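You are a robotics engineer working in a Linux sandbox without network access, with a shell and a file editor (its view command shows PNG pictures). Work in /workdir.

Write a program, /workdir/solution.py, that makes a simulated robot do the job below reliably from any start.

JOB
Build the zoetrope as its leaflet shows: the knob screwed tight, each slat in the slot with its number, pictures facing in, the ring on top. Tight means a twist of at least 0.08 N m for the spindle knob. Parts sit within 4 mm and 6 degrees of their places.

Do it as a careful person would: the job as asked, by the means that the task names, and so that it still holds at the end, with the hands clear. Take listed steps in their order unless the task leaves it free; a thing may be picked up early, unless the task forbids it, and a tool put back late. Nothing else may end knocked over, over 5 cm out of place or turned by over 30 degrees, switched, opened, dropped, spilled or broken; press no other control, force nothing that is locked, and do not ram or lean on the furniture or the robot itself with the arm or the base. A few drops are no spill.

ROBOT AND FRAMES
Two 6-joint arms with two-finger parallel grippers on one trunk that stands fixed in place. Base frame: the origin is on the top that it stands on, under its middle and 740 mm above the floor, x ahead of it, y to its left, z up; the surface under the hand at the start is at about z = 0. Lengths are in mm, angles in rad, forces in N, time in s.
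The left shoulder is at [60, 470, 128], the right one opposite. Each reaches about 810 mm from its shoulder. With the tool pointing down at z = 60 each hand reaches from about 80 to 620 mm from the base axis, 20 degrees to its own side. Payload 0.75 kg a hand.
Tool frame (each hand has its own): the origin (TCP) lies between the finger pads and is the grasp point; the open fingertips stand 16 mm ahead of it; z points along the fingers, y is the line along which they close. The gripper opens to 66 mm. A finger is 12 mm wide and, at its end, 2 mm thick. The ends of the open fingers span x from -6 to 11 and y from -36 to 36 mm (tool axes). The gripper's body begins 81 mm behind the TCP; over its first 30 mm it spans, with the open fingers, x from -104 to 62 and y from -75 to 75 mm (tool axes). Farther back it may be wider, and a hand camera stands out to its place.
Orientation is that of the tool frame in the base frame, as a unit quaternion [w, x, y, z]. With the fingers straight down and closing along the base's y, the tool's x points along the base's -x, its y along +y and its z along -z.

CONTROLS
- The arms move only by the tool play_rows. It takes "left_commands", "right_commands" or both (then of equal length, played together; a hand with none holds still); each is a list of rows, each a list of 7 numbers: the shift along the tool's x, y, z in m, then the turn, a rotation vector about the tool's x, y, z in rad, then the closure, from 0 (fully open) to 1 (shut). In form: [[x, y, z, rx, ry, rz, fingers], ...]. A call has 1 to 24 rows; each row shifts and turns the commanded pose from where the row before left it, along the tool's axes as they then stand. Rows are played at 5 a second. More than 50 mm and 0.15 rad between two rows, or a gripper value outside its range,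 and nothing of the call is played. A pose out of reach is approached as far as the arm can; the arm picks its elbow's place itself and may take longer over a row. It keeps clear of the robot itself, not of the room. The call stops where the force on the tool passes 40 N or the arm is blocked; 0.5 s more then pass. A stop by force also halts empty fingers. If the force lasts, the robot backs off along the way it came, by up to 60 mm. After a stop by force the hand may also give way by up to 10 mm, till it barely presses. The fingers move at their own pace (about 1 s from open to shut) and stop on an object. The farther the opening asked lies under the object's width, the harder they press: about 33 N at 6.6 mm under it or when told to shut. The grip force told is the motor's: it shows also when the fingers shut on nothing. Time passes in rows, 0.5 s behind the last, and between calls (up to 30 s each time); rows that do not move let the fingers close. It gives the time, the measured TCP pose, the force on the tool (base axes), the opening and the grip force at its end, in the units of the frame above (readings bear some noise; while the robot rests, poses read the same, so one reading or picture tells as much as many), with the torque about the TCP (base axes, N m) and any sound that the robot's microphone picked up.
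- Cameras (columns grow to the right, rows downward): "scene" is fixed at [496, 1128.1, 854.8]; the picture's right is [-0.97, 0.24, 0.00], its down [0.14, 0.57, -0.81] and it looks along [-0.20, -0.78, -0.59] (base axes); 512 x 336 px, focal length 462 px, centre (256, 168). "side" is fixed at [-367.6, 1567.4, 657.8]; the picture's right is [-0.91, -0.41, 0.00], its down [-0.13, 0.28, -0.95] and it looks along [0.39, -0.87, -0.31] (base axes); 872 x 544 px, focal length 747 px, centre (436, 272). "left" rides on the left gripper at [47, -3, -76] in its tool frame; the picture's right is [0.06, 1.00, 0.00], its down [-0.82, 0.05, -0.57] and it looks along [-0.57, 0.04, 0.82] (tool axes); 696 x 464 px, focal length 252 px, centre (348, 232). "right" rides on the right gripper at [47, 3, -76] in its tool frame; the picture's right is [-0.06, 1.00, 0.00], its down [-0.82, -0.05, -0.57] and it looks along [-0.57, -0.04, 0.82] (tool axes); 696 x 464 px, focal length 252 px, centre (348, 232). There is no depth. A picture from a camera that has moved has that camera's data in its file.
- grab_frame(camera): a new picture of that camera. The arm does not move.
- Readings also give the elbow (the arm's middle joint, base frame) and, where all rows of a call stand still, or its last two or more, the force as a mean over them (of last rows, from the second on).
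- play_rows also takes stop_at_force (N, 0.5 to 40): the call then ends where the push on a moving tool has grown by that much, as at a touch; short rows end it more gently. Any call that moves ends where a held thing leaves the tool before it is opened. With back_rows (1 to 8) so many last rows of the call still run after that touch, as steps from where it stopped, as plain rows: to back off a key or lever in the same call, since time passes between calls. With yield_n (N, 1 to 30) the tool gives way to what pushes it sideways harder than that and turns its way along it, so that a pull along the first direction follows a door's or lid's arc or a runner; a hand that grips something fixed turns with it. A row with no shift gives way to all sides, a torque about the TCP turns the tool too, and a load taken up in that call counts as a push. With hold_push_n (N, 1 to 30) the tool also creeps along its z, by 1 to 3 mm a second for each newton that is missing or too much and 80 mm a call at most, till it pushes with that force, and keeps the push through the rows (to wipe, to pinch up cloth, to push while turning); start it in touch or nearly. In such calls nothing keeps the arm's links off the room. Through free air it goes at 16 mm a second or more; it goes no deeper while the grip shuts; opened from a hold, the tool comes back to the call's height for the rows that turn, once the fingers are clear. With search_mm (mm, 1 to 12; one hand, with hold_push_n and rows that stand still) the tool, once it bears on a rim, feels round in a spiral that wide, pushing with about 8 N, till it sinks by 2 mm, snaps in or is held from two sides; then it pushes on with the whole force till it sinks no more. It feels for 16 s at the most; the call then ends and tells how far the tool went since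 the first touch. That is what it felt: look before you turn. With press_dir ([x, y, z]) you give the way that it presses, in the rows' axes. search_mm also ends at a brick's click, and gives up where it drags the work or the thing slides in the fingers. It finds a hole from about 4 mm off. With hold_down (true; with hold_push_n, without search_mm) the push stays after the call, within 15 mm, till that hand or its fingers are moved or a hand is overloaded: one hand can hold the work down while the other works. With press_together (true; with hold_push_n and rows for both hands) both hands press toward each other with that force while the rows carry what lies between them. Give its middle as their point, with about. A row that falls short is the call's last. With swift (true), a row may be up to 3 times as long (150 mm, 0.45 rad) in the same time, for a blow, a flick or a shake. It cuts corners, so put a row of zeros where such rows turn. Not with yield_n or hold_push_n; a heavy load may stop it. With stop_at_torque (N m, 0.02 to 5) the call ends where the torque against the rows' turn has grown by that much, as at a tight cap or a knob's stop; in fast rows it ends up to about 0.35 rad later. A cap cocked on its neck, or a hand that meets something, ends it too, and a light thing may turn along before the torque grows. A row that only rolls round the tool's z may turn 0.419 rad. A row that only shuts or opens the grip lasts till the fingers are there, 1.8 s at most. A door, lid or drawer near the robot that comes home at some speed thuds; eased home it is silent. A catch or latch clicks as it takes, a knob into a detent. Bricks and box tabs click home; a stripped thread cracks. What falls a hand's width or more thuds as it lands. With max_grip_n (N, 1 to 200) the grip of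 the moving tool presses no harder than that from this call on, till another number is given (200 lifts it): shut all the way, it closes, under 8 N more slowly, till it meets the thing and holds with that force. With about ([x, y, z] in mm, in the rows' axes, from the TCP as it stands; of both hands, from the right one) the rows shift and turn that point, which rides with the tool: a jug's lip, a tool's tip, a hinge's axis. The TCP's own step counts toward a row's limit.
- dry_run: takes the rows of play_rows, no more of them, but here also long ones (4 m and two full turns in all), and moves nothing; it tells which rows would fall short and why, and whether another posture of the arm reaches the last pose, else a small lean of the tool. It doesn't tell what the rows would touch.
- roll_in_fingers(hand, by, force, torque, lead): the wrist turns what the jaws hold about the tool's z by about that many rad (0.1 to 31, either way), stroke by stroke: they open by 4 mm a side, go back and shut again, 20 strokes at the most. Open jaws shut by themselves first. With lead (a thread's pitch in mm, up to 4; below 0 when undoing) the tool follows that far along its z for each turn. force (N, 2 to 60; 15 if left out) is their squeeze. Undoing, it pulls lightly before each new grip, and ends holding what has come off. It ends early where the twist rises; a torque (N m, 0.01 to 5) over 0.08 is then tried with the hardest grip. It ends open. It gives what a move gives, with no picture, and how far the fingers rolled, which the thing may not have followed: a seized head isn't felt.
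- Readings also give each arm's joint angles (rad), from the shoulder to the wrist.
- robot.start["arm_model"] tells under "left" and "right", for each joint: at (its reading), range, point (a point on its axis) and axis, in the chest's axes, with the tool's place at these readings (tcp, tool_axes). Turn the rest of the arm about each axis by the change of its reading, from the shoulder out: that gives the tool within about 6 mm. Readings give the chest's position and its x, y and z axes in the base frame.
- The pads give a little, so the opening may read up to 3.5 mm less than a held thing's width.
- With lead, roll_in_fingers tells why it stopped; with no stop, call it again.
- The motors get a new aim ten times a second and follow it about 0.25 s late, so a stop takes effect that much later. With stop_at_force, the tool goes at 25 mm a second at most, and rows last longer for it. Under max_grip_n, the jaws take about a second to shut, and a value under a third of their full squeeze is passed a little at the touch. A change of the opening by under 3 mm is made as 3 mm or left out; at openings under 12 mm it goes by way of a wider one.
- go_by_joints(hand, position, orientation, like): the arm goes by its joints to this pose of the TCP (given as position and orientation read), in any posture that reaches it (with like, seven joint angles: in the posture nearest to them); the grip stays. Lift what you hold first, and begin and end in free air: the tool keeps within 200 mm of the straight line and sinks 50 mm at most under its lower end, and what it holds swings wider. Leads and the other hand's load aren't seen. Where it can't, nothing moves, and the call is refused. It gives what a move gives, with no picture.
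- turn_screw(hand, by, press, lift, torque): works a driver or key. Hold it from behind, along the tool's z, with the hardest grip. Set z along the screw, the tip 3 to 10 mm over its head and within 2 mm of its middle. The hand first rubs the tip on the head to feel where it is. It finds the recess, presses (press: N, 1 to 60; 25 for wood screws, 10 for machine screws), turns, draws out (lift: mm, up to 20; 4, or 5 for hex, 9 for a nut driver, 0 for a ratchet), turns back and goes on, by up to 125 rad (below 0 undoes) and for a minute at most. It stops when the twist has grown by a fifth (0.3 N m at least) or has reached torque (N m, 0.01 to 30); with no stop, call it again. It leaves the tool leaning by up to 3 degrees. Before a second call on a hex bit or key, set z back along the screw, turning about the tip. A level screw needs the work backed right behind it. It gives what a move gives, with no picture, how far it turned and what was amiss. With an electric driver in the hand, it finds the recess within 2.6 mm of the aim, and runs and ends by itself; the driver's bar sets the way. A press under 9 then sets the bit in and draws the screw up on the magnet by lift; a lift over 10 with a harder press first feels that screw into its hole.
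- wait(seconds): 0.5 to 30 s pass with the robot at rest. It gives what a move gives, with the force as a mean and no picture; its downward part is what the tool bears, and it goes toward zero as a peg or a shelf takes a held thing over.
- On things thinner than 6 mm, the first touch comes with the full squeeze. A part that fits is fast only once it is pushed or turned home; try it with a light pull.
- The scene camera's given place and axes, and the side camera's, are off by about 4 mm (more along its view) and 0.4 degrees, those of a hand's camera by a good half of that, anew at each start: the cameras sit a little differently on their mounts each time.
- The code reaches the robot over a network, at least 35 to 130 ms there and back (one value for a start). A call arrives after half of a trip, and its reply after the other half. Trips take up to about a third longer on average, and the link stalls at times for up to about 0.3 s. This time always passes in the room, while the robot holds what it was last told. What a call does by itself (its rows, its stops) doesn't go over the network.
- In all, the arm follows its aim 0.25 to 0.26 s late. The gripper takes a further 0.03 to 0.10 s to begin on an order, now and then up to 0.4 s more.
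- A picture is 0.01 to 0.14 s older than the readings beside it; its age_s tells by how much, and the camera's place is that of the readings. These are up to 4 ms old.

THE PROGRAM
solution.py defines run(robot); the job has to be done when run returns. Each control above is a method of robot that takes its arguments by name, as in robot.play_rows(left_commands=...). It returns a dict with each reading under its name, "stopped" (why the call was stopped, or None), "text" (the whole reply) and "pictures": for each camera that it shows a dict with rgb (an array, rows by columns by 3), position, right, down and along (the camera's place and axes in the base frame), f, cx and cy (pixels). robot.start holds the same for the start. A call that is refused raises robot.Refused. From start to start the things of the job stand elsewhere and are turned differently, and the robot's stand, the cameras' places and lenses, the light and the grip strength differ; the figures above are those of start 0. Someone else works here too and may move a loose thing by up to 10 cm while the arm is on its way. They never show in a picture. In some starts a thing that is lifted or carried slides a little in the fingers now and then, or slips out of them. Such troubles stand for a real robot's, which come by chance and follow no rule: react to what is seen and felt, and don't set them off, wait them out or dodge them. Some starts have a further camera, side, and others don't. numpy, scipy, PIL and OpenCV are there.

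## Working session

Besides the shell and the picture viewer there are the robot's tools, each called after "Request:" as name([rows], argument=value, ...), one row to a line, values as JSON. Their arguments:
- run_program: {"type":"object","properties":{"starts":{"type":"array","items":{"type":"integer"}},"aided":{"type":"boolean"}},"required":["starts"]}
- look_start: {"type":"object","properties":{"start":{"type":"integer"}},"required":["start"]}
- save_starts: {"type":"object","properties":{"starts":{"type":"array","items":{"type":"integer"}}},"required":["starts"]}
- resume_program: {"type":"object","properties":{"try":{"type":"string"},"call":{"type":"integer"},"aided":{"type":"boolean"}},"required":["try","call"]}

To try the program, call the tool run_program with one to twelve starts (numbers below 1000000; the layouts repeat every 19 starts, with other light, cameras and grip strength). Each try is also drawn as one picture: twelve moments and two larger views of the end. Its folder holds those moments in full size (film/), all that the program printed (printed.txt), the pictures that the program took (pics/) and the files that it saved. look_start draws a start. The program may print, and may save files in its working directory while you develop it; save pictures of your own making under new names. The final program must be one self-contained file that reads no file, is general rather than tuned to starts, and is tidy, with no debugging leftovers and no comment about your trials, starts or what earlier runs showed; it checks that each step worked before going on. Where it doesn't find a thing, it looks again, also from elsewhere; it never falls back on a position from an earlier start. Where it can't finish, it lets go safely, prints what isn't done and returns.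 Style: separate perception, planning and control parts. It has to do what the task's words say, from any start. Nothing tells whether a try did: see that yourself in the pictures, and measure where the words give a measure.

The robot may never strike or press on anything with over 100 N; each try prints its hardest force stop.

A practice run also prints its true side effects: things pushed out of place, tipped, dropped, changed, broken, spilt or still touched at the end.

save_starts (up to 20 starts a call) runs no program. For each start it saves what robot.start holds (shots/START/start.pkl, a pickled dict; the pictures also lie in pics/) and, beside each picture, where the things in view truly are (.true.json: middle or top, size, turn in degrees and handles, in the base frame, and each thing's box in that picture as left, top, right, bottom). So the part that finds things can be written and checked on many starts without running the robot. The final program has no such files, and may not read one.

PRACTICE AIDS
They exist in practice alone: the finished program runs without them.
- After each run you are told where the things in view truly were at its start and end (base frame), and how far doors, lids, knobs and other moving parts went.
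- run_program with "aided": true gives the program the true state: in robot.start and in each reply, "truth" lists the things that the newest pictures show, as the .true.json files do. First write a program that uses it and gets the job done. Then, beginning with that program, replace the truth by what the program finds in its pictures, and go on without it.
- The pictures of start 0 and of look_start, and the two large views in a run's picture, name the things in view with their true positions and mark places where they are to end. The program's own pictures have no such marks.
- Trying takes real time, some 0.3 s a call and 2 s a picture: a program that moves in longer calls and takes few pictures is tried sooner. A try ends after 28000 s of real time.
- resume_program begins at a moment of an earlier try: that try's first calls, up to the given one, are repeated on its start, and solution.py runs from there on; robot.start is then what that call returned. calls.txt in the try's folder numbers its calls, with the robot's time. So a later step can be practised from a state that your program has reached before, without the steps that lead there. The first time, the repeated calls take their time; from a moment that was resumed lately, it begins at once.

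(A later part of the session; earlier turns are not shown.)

```bash
cd /workdir && cat src/20* src/25*
```

```text
# ======================================================================================
# Perception: pictures, and fitting a part's outline to their edges
# ======================================================================================

CAMERA = {"left": pose((47.05, -3, -76), turn((-0.4905, -0.4618, 1.4590))),
          "right": pose((47.05, 3, -76), turn((-0.4688, -0.4971, 1.5748)))}

# Colour weights whose sum rises across an edge, from the inside of a thing to its outside.
ANY_STEP = np.zeros(3)
OUT_OF_DARK = np.full(3, 1 / 3)
OUT_OF_GREEN = np.array([1.0, -0.5, 0.0])
OUT_OF_RED = np.array([-0.25, 0.7, 0.0])
OUT_OF_BRASS = np.array([0.0, -0.25, 0.8])
OUT_OF_WOOD = np.array([-0.7, 0.0, 0.5])
OUT_OF_WHITE = np.array([0.0, -0.2, -0.6])

# For hue (degrees), saturation and value: where a colour begins, is full, is still full and ends.
ALL_HUES = (-62, -61, 301, 302)
TINTS = {"green": ((70, 90, 165, 185), (0.12, 0.24, 2, 3), (0.05, 0.12, 0.5, 0.65)),
         "red": ((-25, -12, 15, 23), (0.35, 0.5, 2, 3), (0.1, 0.2, 2, 3)),
         "brass": ((30, 37, 58, 70), (0.45, 0.65, 2, 3), (0.15, 0.3, 2, 3)),
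         "wood": ((15, 25, 62, 75), (0.12, 0.24, 0.6, 0.7), (0.3, 0.45, 2, 3)),
         "white": (ALL_HUES, (-2, -1, 0.14, 0.26), (0.3, 1.0, 2, 3)),
         "dark": (ALL_HUES, (-2, -1, 2, 3), (-2, -1, 0.15, 0.6))}

Outline = namedtuple("Outline", "points tangents outward contrast weight")
Fit = namedtuple("Fit", "pose information gradient share count")


def edge(points, tangents, outward, contrast, weight=1.0, keep=slice(None)):
    count = len(points)
    parts = [np.broadcast_to(part, (count, 3)) for part in (points, tangents, outward, contrast)]
    return Outline(*(part[keep] for part in parts + [np.full(count, weight)]))


def line_edge(first, second, outward, contrast, count, weight=1.0, inset=0.12):
    first, second = np.asarray(first, float), np.asarray(second, float)
    points = first + np.linspace(inset, 1 - inset, count)[:, None] * (second - first)
    return edge(points, unit(second - first), outward, contrast, weight)


def rim(count):
    angles = np.arange(count) * 2 * math.pi / count
    return np.c_[np.cos(angles), np.sin(angles), np.zeros(count)]


def circle_edge(radius, height, contrast, count, weight=1.0, eye=None, half=0):
    """A circle round the z axis; half is 1 for the part whose wall faces the eye and -1 for the rest."""
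    radial = rim(count)
    keep = half * (radial @ eye - radius) > 0.08 * length(eye[:2]) if half else slice(None)
    return edge(radial * radius + height * Z, np.cross(Z, radial), radial, contrast, weight, keep)


def flank_edges(radius, low, high, contrast, count, eye, weight=1.0):
    """The two lines along which a cylinder's wall turns away from the eye."""
    if length(eye[:2]) < 2 * radius:
        return []
    swing = math.acos(radius / length(eye[:2]))
    radials = [toward(heading(eye) + sign * swing) for sign in (1, -1)]
    return [line_edge(radius * r + low * Z, radius * r + high * Z, r, contrast, count, weight) for r in radials]


def inside_out(outline):
    return outline._replace(outward=-outline.outward)


def joined(edges):
    return Outline(*(np.concatenate(parts) for parts in zip(*edges)))


def placed(outline, frame):
    axes = frame[:3, :3].T
    return outline._replace(points=carry(frame, outline.points), tangents=outline.tangents @ axes,
                            outward=outline.outward @ axes)


class View:
    """One picture with its camera's pose, and a mask of what is known to be hidden in it."""

    def __init__(self, picture, camera):
        self.rgb = picture["rgb"].astype(np.float32)
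        self.tints = {}
        self.focal = picture["f"]
        self.centre = np.array([picture["cx"], picture["cy"]]) - 0.5
        self.camera = camera
        self.hidden = np.zeros(self.rgb.shape[:2], np.uint8)

    @property
    def eye(self):
        return self.camera[:3, 3]

    def project(self, points):
        local = (np.asarray(points, float) - self.eye) @ self.camera[:3, :3]
        return local[..., :2] / np.maximum(local[..., 2:], 1.0) * self.focal + self.centre

    def rays(self, pixels):
        flat = (np.asarray(pixels, float) - self.centre) / self.focal
        return np.concatenate([flat, np.ones(flat.shape[:-1] + (1,))], -1) @ self.camera[:3, :3].T

    def at_height(self, pixels, height):
        rays = self.rays(pixels)
        return self.eye + rays * (height - self.eye[2]) / np.minimum(rays[..., 2:], -1e-3)

    def sample(self, pixels, image=None):
        pixels = np.asarray(pixels, np.float32)
        return cv2.remap(self.rgb if image is None else image, pixels[..., 0], pixels[..., 1], cv2.INTER_CUBIC,
                         borderMode=cv2.BORDER_REPLICATE)

    def shows(self, pixels, border=4):
        rows, columns = self.hidden.shape
        inside = ((pixels > border) & (pixels < (columns - 1 - border, rows - 1 - border))).all(-1)
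        spots = np.clip(np.round(pixels), 0, (columns - 1, rows - 1)).astype(int)
        return inside & (self.hidden[spots[..., 1], spots[..., 0]] == 0)

    def without(self, hulls, border=2):
        """The same view with the pictures of some convex bodies marked as hidden."""
        view = copy.copy(self)
        view.hidden = self.hidden.copy()
        for corners in hulls:
            if ((corners - self.eye) @ self.camera[:3, 2]).max() > 5:
                hull = cv2.convexHull(np.round(np.clip(self.project(corners), -8000, 8000)).astype(np.int32))
                cv2.fillConvexPoly(view.hidden, hull, 1)
                cv2.polylines(view.hidden, [hull], True, 1, 2 * border)
        return view

    def tint(self, name):
        """How much each pixel is of this colour, from 0 to 1."""
        if name not in self.tints:
            hsv = cv2.cvtColor(cv2.GaussianBlur(self.rgb, (0, 0), 0.7) / 255, cv2.COLOR_RGB2HSV)
            hsv[..., 0] = (hsv[..., 0] + 60) % 360 - 60
            self.tints[name] = np.prod([np.interp(hsv[..., i], knees, (0, 1, 1, 0))
                                        for i, knees in enumerate(TINTS[name])], 0).astype(np.float32)
        return self.tints[name]

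    def steps(self, pixels, normals, contrast, reach):
        """How far along its normal the best edge lies from each pixel, and how strong it is."""
        offsets = np.arange(-reach - 1.0, reach + 1.01, 0.5)
        profile = self.sample(pixels[:, None] + offsets[None, :, None] * normals[:, None])
        change, offsets = profile[:, 2:] - profile[:, :-2], offsets[1:-1]
        strength = np.where(contrast.any(1)[:, None], np.einsum("nsc,nc->ns", change, contrast),
                            np.linalg.norm(change, axis=2) / 2)
        before, peak, after = strength[:, :-2], strength[:, 1:-1], strength[:, 2:]
        nearness = np.exp(-0.5 * (offsets[1:-1] / reach) ** 2)
        score = np.where((peak >= before) & (peak >= after), peak, 0)
        best = np.arange(len(pixels)), (score * nearness).argmax(1)
        bend = np.minimum(before[best] - 2 * peak[best] + after[best], -1e-6)
        return offsets[1:-1][best[1]] + np.clip(0.25 * (before[best] - after[best]) / bend, -0.5, 0.5), score[best]


def edge_terms(view, outline, origin, reach, floor=5.0):
    """For a placed outline: each visible point's gap to the picture's edge, its slope by a twist, its weight."""
    outline = Outline(*(part[view.shows(view.project(outline.points))] for part in outline))
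    if not len(outline.points):
        return np.zeros(0), np.zeros((0, 6)), np.zeros(0)
    pixels = view.project(outline.points)
    along = unit(view.project(outline.points + 0.1 * outline.tangents) - pixels)
    normals = np.c_[-along[:, 1], along[:, 0]]
    normals *= np.where(((view.project(outline.points + 0.1 * outline.outward) - pixels) * normals).sum(1) < 0,
                        -1, 1)[:, None]
    gaps, strength = view.steps(pixels, normals, outline.contrast, reach)
    by_shift = np.stack([((view.project(outline.points + 0.01 * axis) - pixels) * normals).sum(1) * 100
                         for axis in (X, Y, Z)], 1)
    slopes = np.c_[np.cross(outline.points - origin, by_shift), by_shift]
    return gaps, slopes, outline.weight * np.clip(strength / floor - 1, 0, 1)


def fit_outline(views, shape, start, covariance, reaches=(3, 2, 1.5, 1.5), guess=None):
    """The pose near start at which shape(eye) lies best on the edges in the views."""
    prior, current = np.linalg.inv(covariance), start if guess is None else guess
    for reach in reaches:
        terms = [edge_terms(view, placed(shape(carry(inverse(current), view.eye)), current), current[:3, 3], reach)
                 for view in views]
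        gaps, slopes, weights = (np.concatenate(parts) for parts in zip(*terms))
        away, step = twist_between(start, current), np.zeros(6)
        for scale in (reach, reach / 2, reach / 3, reach / 4):
            robust = weights / (1 + ((gaps - slopes @ step) / scale) ** 2) ** 2 / max(0.45, reach / 5) ** 2
            information = slopes.T @ (slopes * robust[:, None])
            step = np.linalg.solve(information + prior, slopes.T @ (robust * gaps) - prior @ away)
        current = twisted(current, step)
    misfit = gaps - slopes @ step
    good = int(((np.abs(misfit) < 0.8) & (weights > 0)).sum())
    return Fit(current, information, slopes.T @ (robust * misfit), good / max(len(gaps), 1), good)


def best_fit(views, shape, start, covariance, guesses, reaches=(3, 2, 1.5, 1.5)):
    """The fit that explains the most edge, of those begun at these guesses; nearness to start breaks ties."""
    def merit(fit):
        away = twist_between(start, fit.pose)
        return fit.share * fit.count ** 0.25 - 0.004 * away @ np.linalg.solve(covariance, away)

    return max((fit_outline(views, shape, start, covariance, reaches, guess) for guess in guesses), key=merit)


def fit_points(view, points, pixels, start, covariance):
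    """The pose near start at which a thing's points show at these pixels."""
    prior, current = np.linalg.inv(covariance), start
    for scale in (100, 30, 10, 3, 2, 2):
        world = carry(current, points)
        seen = view.project(world)
        by_shift = np.stack([(view.project(world + 0.01 * axis) - seen) * 100 for axis in (X, Y, Z)], 2)
        slopes = np.concatenate([np.cross((world - current[:3, 3])[:, None], by_shift), by_shift], 2).reshape(-1, 6)
        weights = np.repeat(1 / (1 + ((pixels - seen) ** 2).sum(1) / scale ** 2), 2)
        pull = slopes.T @ (weights * (pixels - seen).ravel()) - prior @ twist_between(start, current)
        current = twisted(current, np.linalg.solve(slopes.T @ (slopes * weights[:, None]) + prior, pull))
    return current


def blobs(mask, least, most=10 ** 6):
    """The pixels (column, row) of each connected patch of a mask."""
    count, labels, stats, _ = cv2.connectedComponentsWithStats(mask.astype(np.uint8))
    for label in range(1, count):
        left, top, width, height, area = stats[label]
        if least <= area <= most:
            yield np.argwhere(labels[top:top + height, left:left + width] == label)[:, ::-1] + (left, top)


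# ======================================================================================
# Perception: the parts and their outlines, each in its own frame (z up its axis from its underside)
# ======================================================================================

FOOT_RADIUS, FOOT_RIM, COLLAR_RADIUS, COLLAR_TOP = 61.6, 9.7, 12.4, 36.0
SPINDLE_RADIUS, SPINDLE_TOP = 3.87, 95.0
DISC_RADIUS, RIM_INNER, RIM_TOP, HUB_RADIUS, HUB_TOP, BORE = 78.0, 60.15, 16.0, 11.85, 26.0, 4.3
SLOT_RADIUS, SLOT_LENGTH, SLOT_WIDTH = 68.15, 30.8, 3.5
SLAT_THICKNESS, SLAT_WIDTH, SLAT_HEIGHT, SLOT_DEPTH = 3.0, 30.0, 85.0, 11.5
RING_RADIUS, RING_INNER, RING_HEIGHT = 77.8, 60.9, 16.0
RACK_PITCH, RACK_BAR, BOARD_TOP = 54.0, 21.0, 9.0
BOARD_NEAR, BOARD_FAR, BOARD_HALF = -255.0, 25.0, 165.0     # from the middle of its row of slats
LEAFLET_HALF, LEAFLET_LEAN, LEAFLET_DEPTH, LEAFLET_HEIGHT = 210.0, 134.0, 193.0, 265.0
FINGER_TIP, PAD_MIDDLE, FULL_GAP = 16.0, 3.5, 66.0
NUMBERS = range(1, 13)
SEATS = {"foot": 0.0, "bearing": COLLAR_TOP, "disc": 48.0, "spacer": 74.0, "knob": 86.5, "ring": 125.0}
RACK_PLACES = [pose((0, (i - 2.5) * RACK_PITCH, BOARD_TOP)) for i in range(6)]

Tube = namedtuple("Tube", "radius height bore tint contrast")
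TUBES = {"bearing": Tube(13.0, 12.0, BORE, "brass", OUT_OF_BRASS),
         "spacer": Tube(9.5, 12.0, BORE, "white", OUT_OF_WHITE),
         "knob": Tube(13.7, 16.0, 0.0, "red", OUT_OF_RED)}


def finger_outline(gap):
    edges = []
    for mirror in (np.array([1, 1, 1]), np.array([1, -1, 1])):
        for first, second, outward, count in (((12.9, 10.8, -4), (9, 1.6, 16), (1, 0.3, 0.3), 12),
                                              ((9, 0, 16), (-0.96, 0, 16), (0, -1, 0.3), 8),
                                              ((-0.96, 0, 16), (-7.87, 1.8, -4), (-0.3, -1, 0), 12)):
            ends = [(np.array(end) + Y * gap / 2) * mirror for end in (first, second)]
            edges.append(line_edge(*ends, np.array(outward) * mirror, OUT_OF_DARK, count, inset=0.15))
    return joined(edges)


def finger_hulls(gap):
    """Two convex bodies for each finger that together cover its picture."""
    tip = [(9, 0, 16), (9, 1.6, 16), (-1, 0, 16), (-20, 4, -40), (20, 4, -40), (20, 27, -40), (-20, 27, -40)]
    root = [(24, 2, -42), (24, 30, -42), (-20, 2, -42), (20, 2, -66), (20, 30, -66), (-20, 2, -66)]
    return [(np.array(body) + Y * gap / 2) * (1, sign, 1) for sign in (1, -1) for body in (tip, root)]


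def foot_base_outline(eye):
    return joined([circle_edge(FOOT_RADIUS, 0, OUT_OF_GREEN, 120, 0.5, eye, 1),
                   circle_edge(FOOT_RADIUS, FOOT_RIM, OUT_OF_GREEN, 120, 1.0, eye, -1)])


def spindle_outline(eye, bare_from):
    return joined(flank_edges(SPINDLE_RADIUS, bare_from + 3, SPINDLE_TOP - 8, ANY_STEP, 14, eye, 0.5)
                  + [circle_edge(SPINDLE_RADIUS - 1, SPINDLE_TOP, ANY_STEP, 12, 0.2, eye, -1)])


def foot_outline(eye):
    return joined([foot_base_outline(eye), spindle_outline(eye, COLLAR_TOP),
                   circle_edge(COLLAR_RADIUS, COLLAR_TOP, ANY_STEP, 32, 0.7, eye, 1)])


def slot_frame(number):
    """A slot's mouth in the disc's frame (slot 12 lies along x): x outward, z up."""
    angle = -number * math.pi / 6
    return pose(SLOT_RADIUS * toward(angle) + RIM_TOP * Z, turn(angle * Z))


def slot_outline(number):
    half_x, half_y = X * SLOT_WIDTH / 2, Y * SLOT_LENGTH / 2
    edges = [line_edge(s * half_x - half_y, s * half_x + half_y, s * X, OUT_OF_DARK, 6) for s in (1, -1)]
    edges += [line_edge(s * half_y - half_x, s * half_y + half_x, s * Y, OUT_OF_DARK, 2, inset=0.4) for s in (1, -1)]
    return placed(joined(edges), slot_frame(number))


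SLOT_OUTLINES = {number: slot_outline(number) for number in NUMBERS}


def disc_outline(eye, slots=NUMBERS, bare_hub=True):
    edges = [SLOT_OUTLINES[number] for number in slots]
    edges += [circle_edge(DISC_RADIUS, RIM_TOP, ANY_STEP, 96, 0.3), circle_edge(RIM_INNER, RIM_TOP, ANY_STEP, 72, 0.3)]
    if bare_hub:
        edges += [circle_edge(BORE, HUB_TOP, OUT_OF_DARK, 16), circle_edge(HUB_RADIUS, HUB_TOP, ANY_STEP, 24, 0.5)]
    return joined(edges)


def tube_outline(eye, tube):
    """A short cylinder seen from anywhere, with a bore unless that is 0."""
    radius, height, bore, _, contrast = tube
    radial = rim(48)
    wall = (radial @ eye - radius) / length(eye)
    edges = flank_edges(radius, 0, height, contrast, 5, eye)
    for level, normal in ((0, -Z), (height, Z)):
        face = (eye - level * Z) @ normal > 0
        circle = (radial * radius + level * Z, np.cross(Z, radial))
        if face:
            edges.append(edge(*circle, radial, contrast, 1.0, wall < -0.03))
            if bore:
                edges.append(edge(*circle, radial, ANY_STEP, 0.5, wall > 0.15))
                edges.append(circle_edge(bore, level, OUT_OF_DARK, 16))
        else:
            edges.append(edge(*circle, normal, contrast, 0.5, wall > 0.1))
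    return joined(edges)


def ring_outline(eye):
    return joined([circle_edge(RING_RADIUS, RING_HEIGHT, OUT_OF_RED, 120, 1.0, eye, -1),
                   circle_edge(RING_RADIUS + 1, 0, OUT_OF_RED, 120, 0.3, eye, 1),
                   inside_out(circle_edge(RING_INNER, RING_HEIGHT, OUT_OF_RED, 96, 0.5))])


def slat_outline(eye, low=0.0, high=SLAT_HEIGHT):
    """The silhouette of a slat between two heights; its picture faces along -x."""
    half = np.array([SLAT_THICKNESS, SLAT_WIDTH, SLAT_HEIGHT]) / 2
    eye, edges = eye - half[2] * Z, []
    for along, (first, second) in enumerate(((1, 2), (0, 2), (0, 1))):
        for one, other in itertools.product((-1, 1), repeat=2):
            if (one * eye[first] > half[first]) != (other * eye[second] > half[second]):
                outward = one * np.eye(3)[first] + other * np.eye(3)[second]
                middle, reach = outward * half + half[2] * Z, np.eye(3)[along] * half
                edges.append(line_edge(middle - reach, middle + reach, outward, OUT_OF_DARK, (3, 10, 24)[along],
                                       inset=(0.3, 0.08, 0.02)[along]))
    outline = joined(edges)
    return Outline(*(part[np.abs(outline.points[:, 2] - (low + high) / 2) < (high - low) / 2 + 0.01] for part in outline))


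def rack_outline(eye):
    return joined([placed(slat_outline(eye - place[:3, 3], RACK_BAR - BOARD_TOP + 2), place) for place in RACK_PLACES])


def drum(radius, low, high, count=16):
    return np.r_[rim(count) * radius + low * Z, rim(count) * radius + high * Z]


def box(xs, ys, zs):
    return np.array(list(itertools.product(xs, ys, zs)), float)


def bodies(name):
    """The corners of convex bodies that together make up a thing; a number stands for that slat."""
    if name in TUBES:
        return [drum(TUBES[name].radius, 0, TUBES[name].height)]
    if name == "foot":
        return [drum(FOOT_RADIUS, 0, FOOT_RIM + 2), drum(COLLAR_RADIUS, 0, COLLAR_TOP, 8),
                drum(SPINDLE_RADIUS, 0, SPINDLE_TOP, 6)]
    if name == "disc":
        return [drum(DISC_RADIUS, 0, RIM_TOP, 24), drum(HUB_RADIUS, 0, HUB_TOP, 8)]
    if name == "ring":
        wall = box((RING_INNER, RING_RADIUS + 1), (-13, 13), (0, RING_HEIGHT))
        return [wall @ turn(step * 20 * DEG * Z) for step in range(18)]
    if name == "leaflet":
        return [np.array([(x, y, z) for y in (-LEAFLET_HALF, LEAFLET_HALF)
                          for x, z in ((0, 0), (LEAFLET_LEAN, LEAFLET_HEIGHT), (LEAFLET_DEPTH, 0))])]
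    return [box((-SLAT_THICKNESS / 2, SLAT_THICKNESS / 2), (-SLAT_WIDTH / 2, SLAT_WIDTH / 2), (0, SLAT_HEIGHT))]


def board_outline(eye):
    """The near edge and the sides of a board's top."""
    corners = [(x, y, BOARD_TOP) for x, y in ((0, -BOARD_HALF), (BOARD_NEAR, -BOARD_HALF),
                                              (BOARD_NEAR, BOARD_HALF), (0, BOARD_HALF))]
    return joined([line_edge(first, second, outward, OUT_OF_WOOD, 40, 0.3, 0.02)
                   for first, second, outward in zip(corners, corners[1:], (-Y, -X, Y))])
```

```bash
cd /workdir && cat src/30* src/35* src/40* src/45*
```

```text
# ======================================================================================
# Perception: finding the parts in a picture
# ======================================================================================

def slot_marks(view, height):
    """Dark dashes of a slot's size: their middles, their crosswise directions and their pixels."""
    grey = cv2.GaussianBlur(view.rgb.mean(2), (0, 0), 0.7)
    ground = cv2.morphologyEx(grey, cv2.MORPH_CLOSE, np.ones((17, 17), np.uint8))
    marks = []
    for darkness in (0.5, 0.62, 0.75):
        for pixels in blobs((grey < darkness * ground) & (ground > 70) & (view.hidden == 0), 12, 2500):
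            flat = view.at_height(pixels, height)[:, :2]
            variances, directions = np.linalg.eigh(np.cov(flat.T))
            width, span = np.sqrt(12 * np.abs(variances))
            if 22 < span < 40 and width < 8 and all(length(flat.mean(0) - mark[0]) > 6 for mark in marks):
                marks.append((flat.mean(0), directions[:, 0], pixels.mean(0)))
    return marks


def spot_disc(view, height):
    """A rough pose of the disc, up to a twelfth of a turn, with its slots' middles and their pixels."""
    marks = slot_marks(view, height + RIM_TOP)
    if len(marks) < 5:
        return None
    votes = np.array([middle + sign * SLOT_RADIUS * across for middle, across, _ in marks for sign in (1, -1)])
    near = np.linalg.norm(votes[:, None] - votes[None], axis=2) < 18
    agreed = np.nonzero(near[near.sum(1).argmax()])[0]
    if len(agreed) < 5:
        return None
    centre = votes[agreed].mean(0)
    angles = np.array([heading(marks[vote // 2][0] - centre) for vote in agreed])
    yaw = np.angle(np.exp(12j * angles).mean()) / 12
    points = np.array([slot_frame(-round((angle - yaw) / (30 * DEG)))[:3, 3] for angle in angles])
    return pose((*centre, height), turn(yaw * Z)), points, np.array([marks[vote // 2][2] for vote in agreed])


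def tint_at(view, tint, points):
    """The tint at some points, and whether they are in sight."""
    pixels = view.project(points)
    seen = view.shows(pixels, 1)
    spots = np.round(pixels * seen[..., None]).astype(int)
    return view.tint(tint)[spots[..., 1], spots[..., 0]] * seen, seen


def mean_tint(views, tint, points, frames, unseen):
    """For each of a thing's possible frames, the mean tint at its points; near unseen where few are in sight."""
    world = (np.asarray(points) @ frames[:, :3, :3].swapaxes(1, 2) + frames[:, None, :3, 3]).astype(np.float32)
    values, seen = (np.sum(part, (0, 2)) for part in zip(*(tint_at(view, tint, world) for view in views)))
    doubt = 0.25 * len(points)
    return (values + doubt * unseen) / (seen + doubt)


def frames_round(frame, xs, ys, yaws=(0.0,)):
    """A grid of frames, shifted and turned level from one."""
    shifts = np.array([(x, y, 0) for x in xs for y in ys])
    frames = np.array([np.tile(pose(frame[:3, 3], turn(yaw * Z) @ frame[:3, :3]), (len(shifts), 1, 1)) for yaw in yaws])
    frames[..., :3, 3] += shifts
    return frames.reshape(-1, 4, 4)


def scan(views, tint, inside, outside, frames, step, yaw_step=0.0):
    """The frame, refined between the given ones, at which a tint best fills a thing and stops at its border."""
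    for scale in (0.4, 0.15, 0):
        scores = mean_tint(views, tint, inside, frames, 0.0) - mean_tint(views, tint, outside, frames, 0.5)
        best, steps = frames[scores.argmax()], scale * np.arange(-3, 4)
        frames = frames_round(best, step * steps, step * steps, np.unique(yaw_step * steps))
    return best, float(scores.max())


def table_grid(height, step):
    return frames_round(pose(height * Z), np.arange(0, 720, step), np.arange(-620, 620, step))


def spot_foot(views):
    inside = np.r_[rim(12) * 50, rim(6) * 30] + FOOT_RIM * Z
    frame, score = scan(views, "green", inside, rim(16) * 78, table_grid(0, 14), 14)
    return frame if score > 0.3 else None


def spot_ring(views):
    outside = np.r_[rim(12) * 98, rim(8) * 42] + RING_HEIGHT / 2 * Z
    frame, score = scan(views, "red", rim(24) * 69 + RING_HEIGHT * Z, outside, table_grid(BOARD_TOP, 10), 10)
    return frame if score > 0.45 else None


def spot_board(views, sign):
    """The frame of the board to the left (sign 1) or right, at the middle of its row of slats."""
    def border(inset):
        half, near = BOARD_HALF - inset, BOARD_NEAR + inset
        return np.array([(near, y, BOARD_TOP) for y in np.linspace(-150, 150, 10)]
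                        + [(x, y, BOARD_TOP) for x in np.linspace(-240, 0, 8) for y in (-half, half)])

    frames = frames_round(pose(), np.arange(300, 620, 10), sign * np.arange(120, 480, 10), np.arange(-16, 17, 4) * DEG)
    frame, score = scan(views, "wood", np.r_[border(5), border(14)], np.r_[border(-5), border(-14)], frames, 10, 4 * DEG)
    return frame if score > 0.35 else None


def leaflet_points(across, up):
    """Points of the leaflet's front, in a frame at the middle of its lower edge; up runs from 0 to 1."""
    return np.array([(rise * LEAFLET_LEAN, y, rise * LEAFLET_HEIGHT) for y in across for rise in up])


def spot_leaflet(views):
    def border(inset):
        half = LEAFLET_HALF - inset
        return np.r_[leaflet_points(np.linspace(-190, 190, 12), [inset / LEAFLET_HEIGHT]),
                     leaflet_points((-half, half), np.linspace(0.05, 0.9, 7))]

    frames = frames_round(pose(), np.arange(380, 700, 10), np.arange(-200, 200, 10), np.arange(-12, 13, 4) * DEG)
    frame, score = scan(views, "white", border(9), border(-9), frames, 10, 4 * DEG)
    return frame if score > 0.1 else None


def spot_tubes(views, tube, floor, cell=2.0):
    """Places where a lone patch of a small part's colour and size shows, or its bore; the likeliest first."""
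    def neighbours(image, distance):
        steps = np.round(rim(10)[:, :2] * distance / cell).astype(int)
        return np.sort([np.roll(image, step, (0, 1)) for step in steps], 0)

    ground = np.stack(np.meshgrid(np.arange(-60, 760, cell), np.arange(-660, 660, cell), 0, indexing="ij"), -1)[:, :, 0]
    ground[..., 2] = floor(ground) + tube.height
    size, totals, weights = round(1.5 * tube.radius / cell) | 1, 0, 0.3
    for view in views:
        tint, seen = (image.astype(np.float32) for image in tint_at(view, tube.tint, ground))
        seen = cv2.blur(seen, (size, size))
        inner = cv2.blur(tint, (size, size)) / np.maximum(seen, 0.6)
        score = np.maximum(inner - neighbours(inner, 2 * tube.radius + 10)[-2], 0)
        if tube.bore:
            face = neighbours(tint, (tube.radius + tube.bore) / 2)[1]
            score += 2 * np.maximum(face - np.maximum(tint, neighbours(tint, tube.radius + 5)[6]), 0) * (seen > 0.9)
        weight = seen * np.minimum(1, (300 / np.linalg.norm(ground - view.eye, axis=2)) ** 3)
        totals += weight * cv2.GaussianBlur(cv2.dilate(score.astype(np.float32), np.ones((5, 5))), (0, 0), 1)
        weights += weight
    scores, places = totals / weights, []
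    while scores.max() > 0.08 and len(places) < 8:
        best = np.unravel_index(scores.argmax(), scores.shape)
        places.append((ground[best] - tube.height * Z, float(scores[best])))
        scores[np.linalg.norm(ground - ground[best], axis=2) < 25] = 0
    return places


def table_cast(view):
    """The factors that give the grey table its usual colour in this picture, or None where little of it shows."""
    ground = box(np.arange(0, 700, 12), np.arange(-500, 500, 12), [0])
    pixels = view.project(ground)
    pixels = np.round(pixels[view.shows(pixels) & (np.linalg.norm(ground - view.eye, axis=1) < 600)]).astype(int)
    seen = view.rgb[pixels[:, 1], pixels[:, 0]]
    grey = seen[(seen.min(1) > 0.72 * seen.max(1)) & (seen.max(1) > 60) & (seen.max(1) < 245)]
    return np.median((0.96, 1, 0.96) * grey[:, 1:2] / grey, 0) if len(grey) > 200 else None


def jogged(frame, step):
    """A frame and its level neighbours."""
    return [shifted(frame, shift) for shift in np.r_[[0 * Z], rim(6) * step]]


def tube_colour(view, tube, frame):
    """How much more a small part's tint shows on its upper side than round it."""
    lying = tilt_of(frame) > 45 * DEG
    if lying:
        inside = carry(frame, Z * np.linspace(0.2, 0.8, 4)[:, None] * tube.height) + tube.radius * unit(Z - frame[:3, 2] * frame[2, 2])
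    else:
        inside = carry(frame, rim(12) * (tube.radius + tube.bore) / 2 + tube.height * Z)
    outside = carry(frame, tube.height / 2 * Z) + rim(16) * (tube.radius + 9)
    (inner, inner_seen), (outer, outer_seen) = tint_at(view, tube.tint, inside), tint_at(view, tube.tint, outside)
    return np.median(inner[inner_seen]) - np.median(outer[outer_seen]) if inner_seen.any() and outer_seen.any() else 0


def fit_tube(view, tube, place):
    """How well a small part that stands or lies near a place on the floor explains the picture, and its frame."""
    starts = [(pose(place), spread(0.7 * DEG, (5, 5, 1.5)), 4)]
    for yaw in np.arange(0, 180, 30) * DEG:
        frame = pose(place + tube.radius * Z, turn(yaw * Z) @ turn(math.pi / 2 * Y)) @ pose(-tube.height / 2 * Z)
        starts.append((frame, spread(np.array([0.7, 0.7, 15]) * DEG, (5, 5, 1.5)), 5))
    fits = [best_fit([view], lambda eye: tube_outline(eye, tube), start, covariance, jogged(start, step), (5, 3, 2, 1.5))
            for start, covariance, step in starts]
    return max(((fit.share * min(1, fit.count / 20) * min(1, tube_colour(view, tube, fit.pose) / 0.12), fit.pose)
                for fit in fits), key=lambda option: option[0])


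# ======================================================================================
# Perception: reading the numbers on the slats and on the disc's dial
# ======================================================================================

# Pen strokes of the digits; each point is two hex figures, 0 to 8 across and 0 to 12 upward.
STROKES = ("4c 2b 19 06 13 21 40 61 73 86 79 6b 4c", "1a 4c 40,10 80", "19 2b 4c 6b 79 67 23 00 80",
           "0b 1c 4c 7b 79 57 46 65 83 61 40 21 02", "60 6c 03 83", "7c 0c 17 48 77 84 71 40 11 02",
           "6b 4c 1b 08 13 31 40 61 84 67 48 05", "0c 8c 45 30",
           "46 27 0a 1c 4c 7c 89 67 46 15 03 11 40 71 83 75 46", "11 40 61 84 89 6b 4c 1b 08 25 44 87")
DIAL_RADIUS, DIAL_FLOOR, DIAL_TYPE = 45.5, 7.0, 11.0
SLAT_NUMBER_HEIGHT, SLAT_TYPE = 69.0, 15.5


def number_image(number):
    """A number in ink on blank paper, 28 pixels tall on a sheet of 36 by 48."""
    image, figures = np.zeros((144, 192), np.float32), str(number)
    for place, figure in enumerate(figures):
        for stroke in STROKES[int(figure)].split(","):
            points = np.array([(int(x, 16) - 4, 6 - int(y, 16)) for x, y in stroke.split()])
            points = points * (8.3 - 0.8 * len(figures), 8) + (96 + 76 * (place - (len(figures) - 1) / 2), 72)
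            cv2.polylines(image, [points.astype(np.int32)], False, 1, 17)
    return cv2.GaussianBlur(cv2.resize(image, (48, 36), interpolation=cv2.INTER_AREA), (0, 0), 1.3)


NUMBER_IMAGES = {number: number_image(number) for number in NUMBERS}


def likeness(view, middle, right, up, height, numbers):
    """How well print of this height at this place matches each number; zeros where it is out of sight."""
    columns, rows = np.meshgrid(np.arange(-27.5, 28), np.arange(-22.5, 23))
    pixels = view.project(middle + (columns[..., None] * right - rows[..., None] * up) * height / 28)
    if view.shows(pixels).mean() < 0.9:
        return np.zeros(len(numbers))
    ink = -view.sample(pixels).mean(2)
    return np.array([cv2.matchTemplate(ink, NUMBER_IMAGES[n], cv2.TM_CCOEFF_NORMED).max() for n in numbers])


def read_slat(view, slat):
    """How well a slat's face matches each of the twelve numbers."""
    middle = carry(slat, (-SLAT_THICKNESS / 2, 0, SLAT_NUMBER_HEIGHT))
    return likeness(view, middle, -slat[:3, 1], slat[:3, 2], SLAT_TYPE, NUMBERS)


def read_dial(view, disc):
    """The disc's frame turned by whole slots till its numbers match, or None where the reading is unsure."""
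    frames = [disc @ pose(axes=turn(step * 30 * DEG * Z)) for step in range(12)]
    scores = np.array([sum(max(0.0, likeness(view, carry(frame, DIAL_RADIUS * toward(-n * 30 * DEG) + DIAL_FLOOR * Z),
                                             -frame[:3, 1], frame[:3, 0], DIAL_TYPE, [n])[0] - 0.4) for n in NUMBERS)
                       for frame in frames])
    second, best = np.sort(scores)[-2:]
    return frames[scores.argmax()] if best > 1.5 * second + 0.4 else None


# ======================================================================================
# Perception: calibrating the arms against the things that their cameras see
# ======================================================================================

class Calibration:
    """A Kalman filter over both arms' errors and the poses of the landmarks (the foot and the disc)."""

    PICTURE_NOISE = spread(0.06 * DEG, 0.15)

    def __init__(self, chains):
        self.chains = chains
        size = len(Chain.ERRORS)
        self.block = {"left": slice(0, size), "right": slice(size, 2 * size),
                      "foot": slice(2 * size, 2 * size + 6), "disc": slice(2 * size + 6, 2 * size + 12)}
        self.errors = {side: np.zeros(size) for side in SIDES}
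        self.landmarks, self.misfit = {}, 0.0
        self.covariance = np.diag(np.r_[Chain.ERRORS, Chain.ERRORS, np.ones(12)] ** 2)

    def mount(self, side):
        """The camera's pose in its tool's frame."""
        return twisted(CAMERA[side], self.errors[side][Chain.MOUNT])

    def true_tool(self, side, joints, read):
        return self.chains[side].distortion(joints, self.errors[side]) @ read

    def joints_for(self, side, tool, margin=0.0):
        """The joint readings at which the tool truly is at this pose, or None."""
        chain, read = self.chains[side], tool
        for _ in range(3):
            joints = chain.solve(read)
            if joints is None:
                return None
            read = inverse(chain.distortion(joints, self.errors[side])) @ tool
        return chain.solve(read, margin)

    def refresh(self, view):
        """Gives a hand's view the poses that follow from the present estimate."""
        view.tool = self.true_tool(view.side, view.joints, view.read)
        view.camera = view.tool @ self.mount(view.side)
        return view

    def set_landmark(self, name, frame, covariance):
        block = self.block[name]
        self.landmarks[name] = frame
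        self.covariance[block, :] = self.covariance[:, block] = 0
        self.covariance[block, block] = covariance

    def loosen(self, name, covariance):
        self.covariance[self.block[name], self.block[name]] += covariance

    def distrust(self, side):
        self.covariance[self.block[side], self.block[side]] += np.diag(Chain.ERRORS ** 2) / 4

    def sensitivity(self, view, point, name=None):
        """How the apparent pose of a thing at this point changes with the state, and the picture's own noise."""
        def moved_to_point(origin):
            return np.block([[np.eye(3), np.zeros((3, 3))], [cross_matrix(origin - point), np.eye(3)]])

        arm = self.chains[view.side].distortion_slopes(view.joints, self.errors[view.side])
        arm = moved_to_point(np.zeros(3)) @ arm
        from_eye = moved_to_point(view.eye)
        arm[:, Chain.MOUNT] = from_eye @ np.kron(np.eye(2), view.tool[:3, :3])
        slopes = np.zeros((6, len(self.covariance)))
        slopes[:, self.block[view.side]] = -arm
        if name:
            slopes[:, self.block[name]] = np.eye(6)
        return slopes, from_eye @ self.PICTURE_NOISE @ from_eye.T

    def doubt(self, view, point, name=None):
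        """Covariance of the pose at which a thing appears in a view."""
        slopes, noise = self.sensitivity(view, point, name)
        return slopes @ self.covariance @ slopes.T + noise

    def observe(self, view, name, fit):
        """Learns from a landmark's fit. False where it disagrees too much with what is known."""
        slopes, noise = self.sensitivity(view, fit.pose[:3, 3], name)
        noise = noise + 0.002 * slopes @ self.covariance @ slopes.T
        return self.update(fit, twist_between(self.landmarks[name], fit.pose), slopes, noise)

    def observe_fingers(self, side, fit):
        """Learns the mount from a fit of the fingers, made in the tool's frame."""
        slopes = np.zeros((6, len(self.covariance)))
        slopes[:, self.block[side]][:, Chain.MOUNT] = -np.block(
            [[np.eye(3), np.zeros((3, 3))], [cross_matrix(self.mount(side)[:3, 3]), np.eye(3)]])
        return self.update(fit, twist_between(np.eye(4), fit.pose), slopes, spread(1 * DEG, 0.3))

    def update(self, fit, surprise, slopes, noise):
        values, vectors = np.linalg.eigh(fit.information)
        known = values > 1e-6
        root = (vectors[:, known] * np.sqrt(values[known])).T
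        surprise = root @ surprise + vectors[:, known].T @ fit.gradient / np.sqrt(values[known])
        slopes = root @ slopes
        variance = slopes @ self.covariance @ slopes.T + root @ noise @ root.T + np.eye(len(root))
        self.misfit = float(surprise @ np.linalg.solve(variance, surprise))
        if self.misfit > 60:
            return False
        gain = np.linalg.solve(variance * max(1.0, self.misfit / 15), slopes @ self.covariance).T
        change = gain @ surprise
        self.covariance = self.covariance - gain @ slopes @ self.covariance
        self.covariance = (self.covariance + self.covariance.T) / 2
        for side in SIDES:
            self.errors[side] = self.errors[side] + change[self.block[side]]
        for name, frame in self.landmarks.items():
            self.landmarks[name] = twisted(frame, change[self.block[name]])
        return True


# ======================================================================================
# Perception: what is known of the table
# ======================================================================================

class Scene:
    """Where each thing is, and how far the zoetrope is built. Slats go by their numbers."""

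    def __init__(self, calibration):
        self.landmarks = calibration.landmarks
        self.places = {}            # things that lie or stand loose
        self.hints = {}             # where a thing that is not yet found may be
        self.boards = {}
        self.mounted = ["foot"]     # in the order of building

    @property
    def base(self):
        """The landmark that tells where the spindle is."""
        return "disc" if "disc" in self.mounted else "foot"

    @property
    def axis(self):
        return self.landmarks[self.base][:3, 3] * (1, 1, 0)

    def seat(self, name):
        """Where a part belongs."""
        if name in NUMBERS:
            return self.landmarks["disc"] @ slot_frame(name) @ pose(-SLOT_DEPTH * Z)
        return pose(self.axis + SEATS[name] * Z)

    def frame(self, name):
        """Where a thing is, or None."""
        if name in self.mounted and name != self.base:
            return self.seat(name)
        return self.landmarks.get(name, self.places.get(name))

    def forget(self, name):
        """Drops a loose thing's place, keeping it as a hint."""
        frame = self.landmarks.pop(name, self.places.pop(name, None))
        if frame is not None:
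            self.hints[name] = [frame[:3, 3]]

    def things(self, but=()):
        frames = {name: self.frame(name) for name in [*self.mounted, *self.landmarks, *self.places] if name not in but}
        return {name: frame for name, frame in frames.items() if frame is not None}

    def hulls(self, but=()):
        return [carry(frame, body) for name, frame in self.things(but).items() for body in bodies(name)]

    def floor(self, points, skirt=0.0):
        """The height of the table or board under some points; skirt widens the boards."""
        height = np.zeros(np.shape(points)[:-1])
        for board in self.boards.values():
            x, y, _ = np.moveaxis(carry(inverse(board), points), -1, 0)
            over = (x > BOARD_NEAR - skirt) & (x < BOARD_FAR + skirt) & (np.abs(y) < BOARD_HALF + skirt)
            height = np.maximum(height, BOARD_TOP * over)
        return height

    def shape(self, name):
        """The outline that a thing shows as the building stands."""
        if name in TUBES:
            return lambda eye: tube_outline(eye, TUBES[name])
        if name == "foot" and "bearing" in self.mounted:
            return lambda eye: joined([foot_base_outline(eye), spindle_outline(eye, SEATS["disc"])])
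        if name == "disc":
            slots = [number for number in NUMBERS if number not in self.mounted]
            return lambda eye: disc_outline(eye, slots, name not in self.mounted)
        return {"foot": foot_outline, "ring": ring_outline}.get(name, lambda eye: slat_outline(eye, 14))
```

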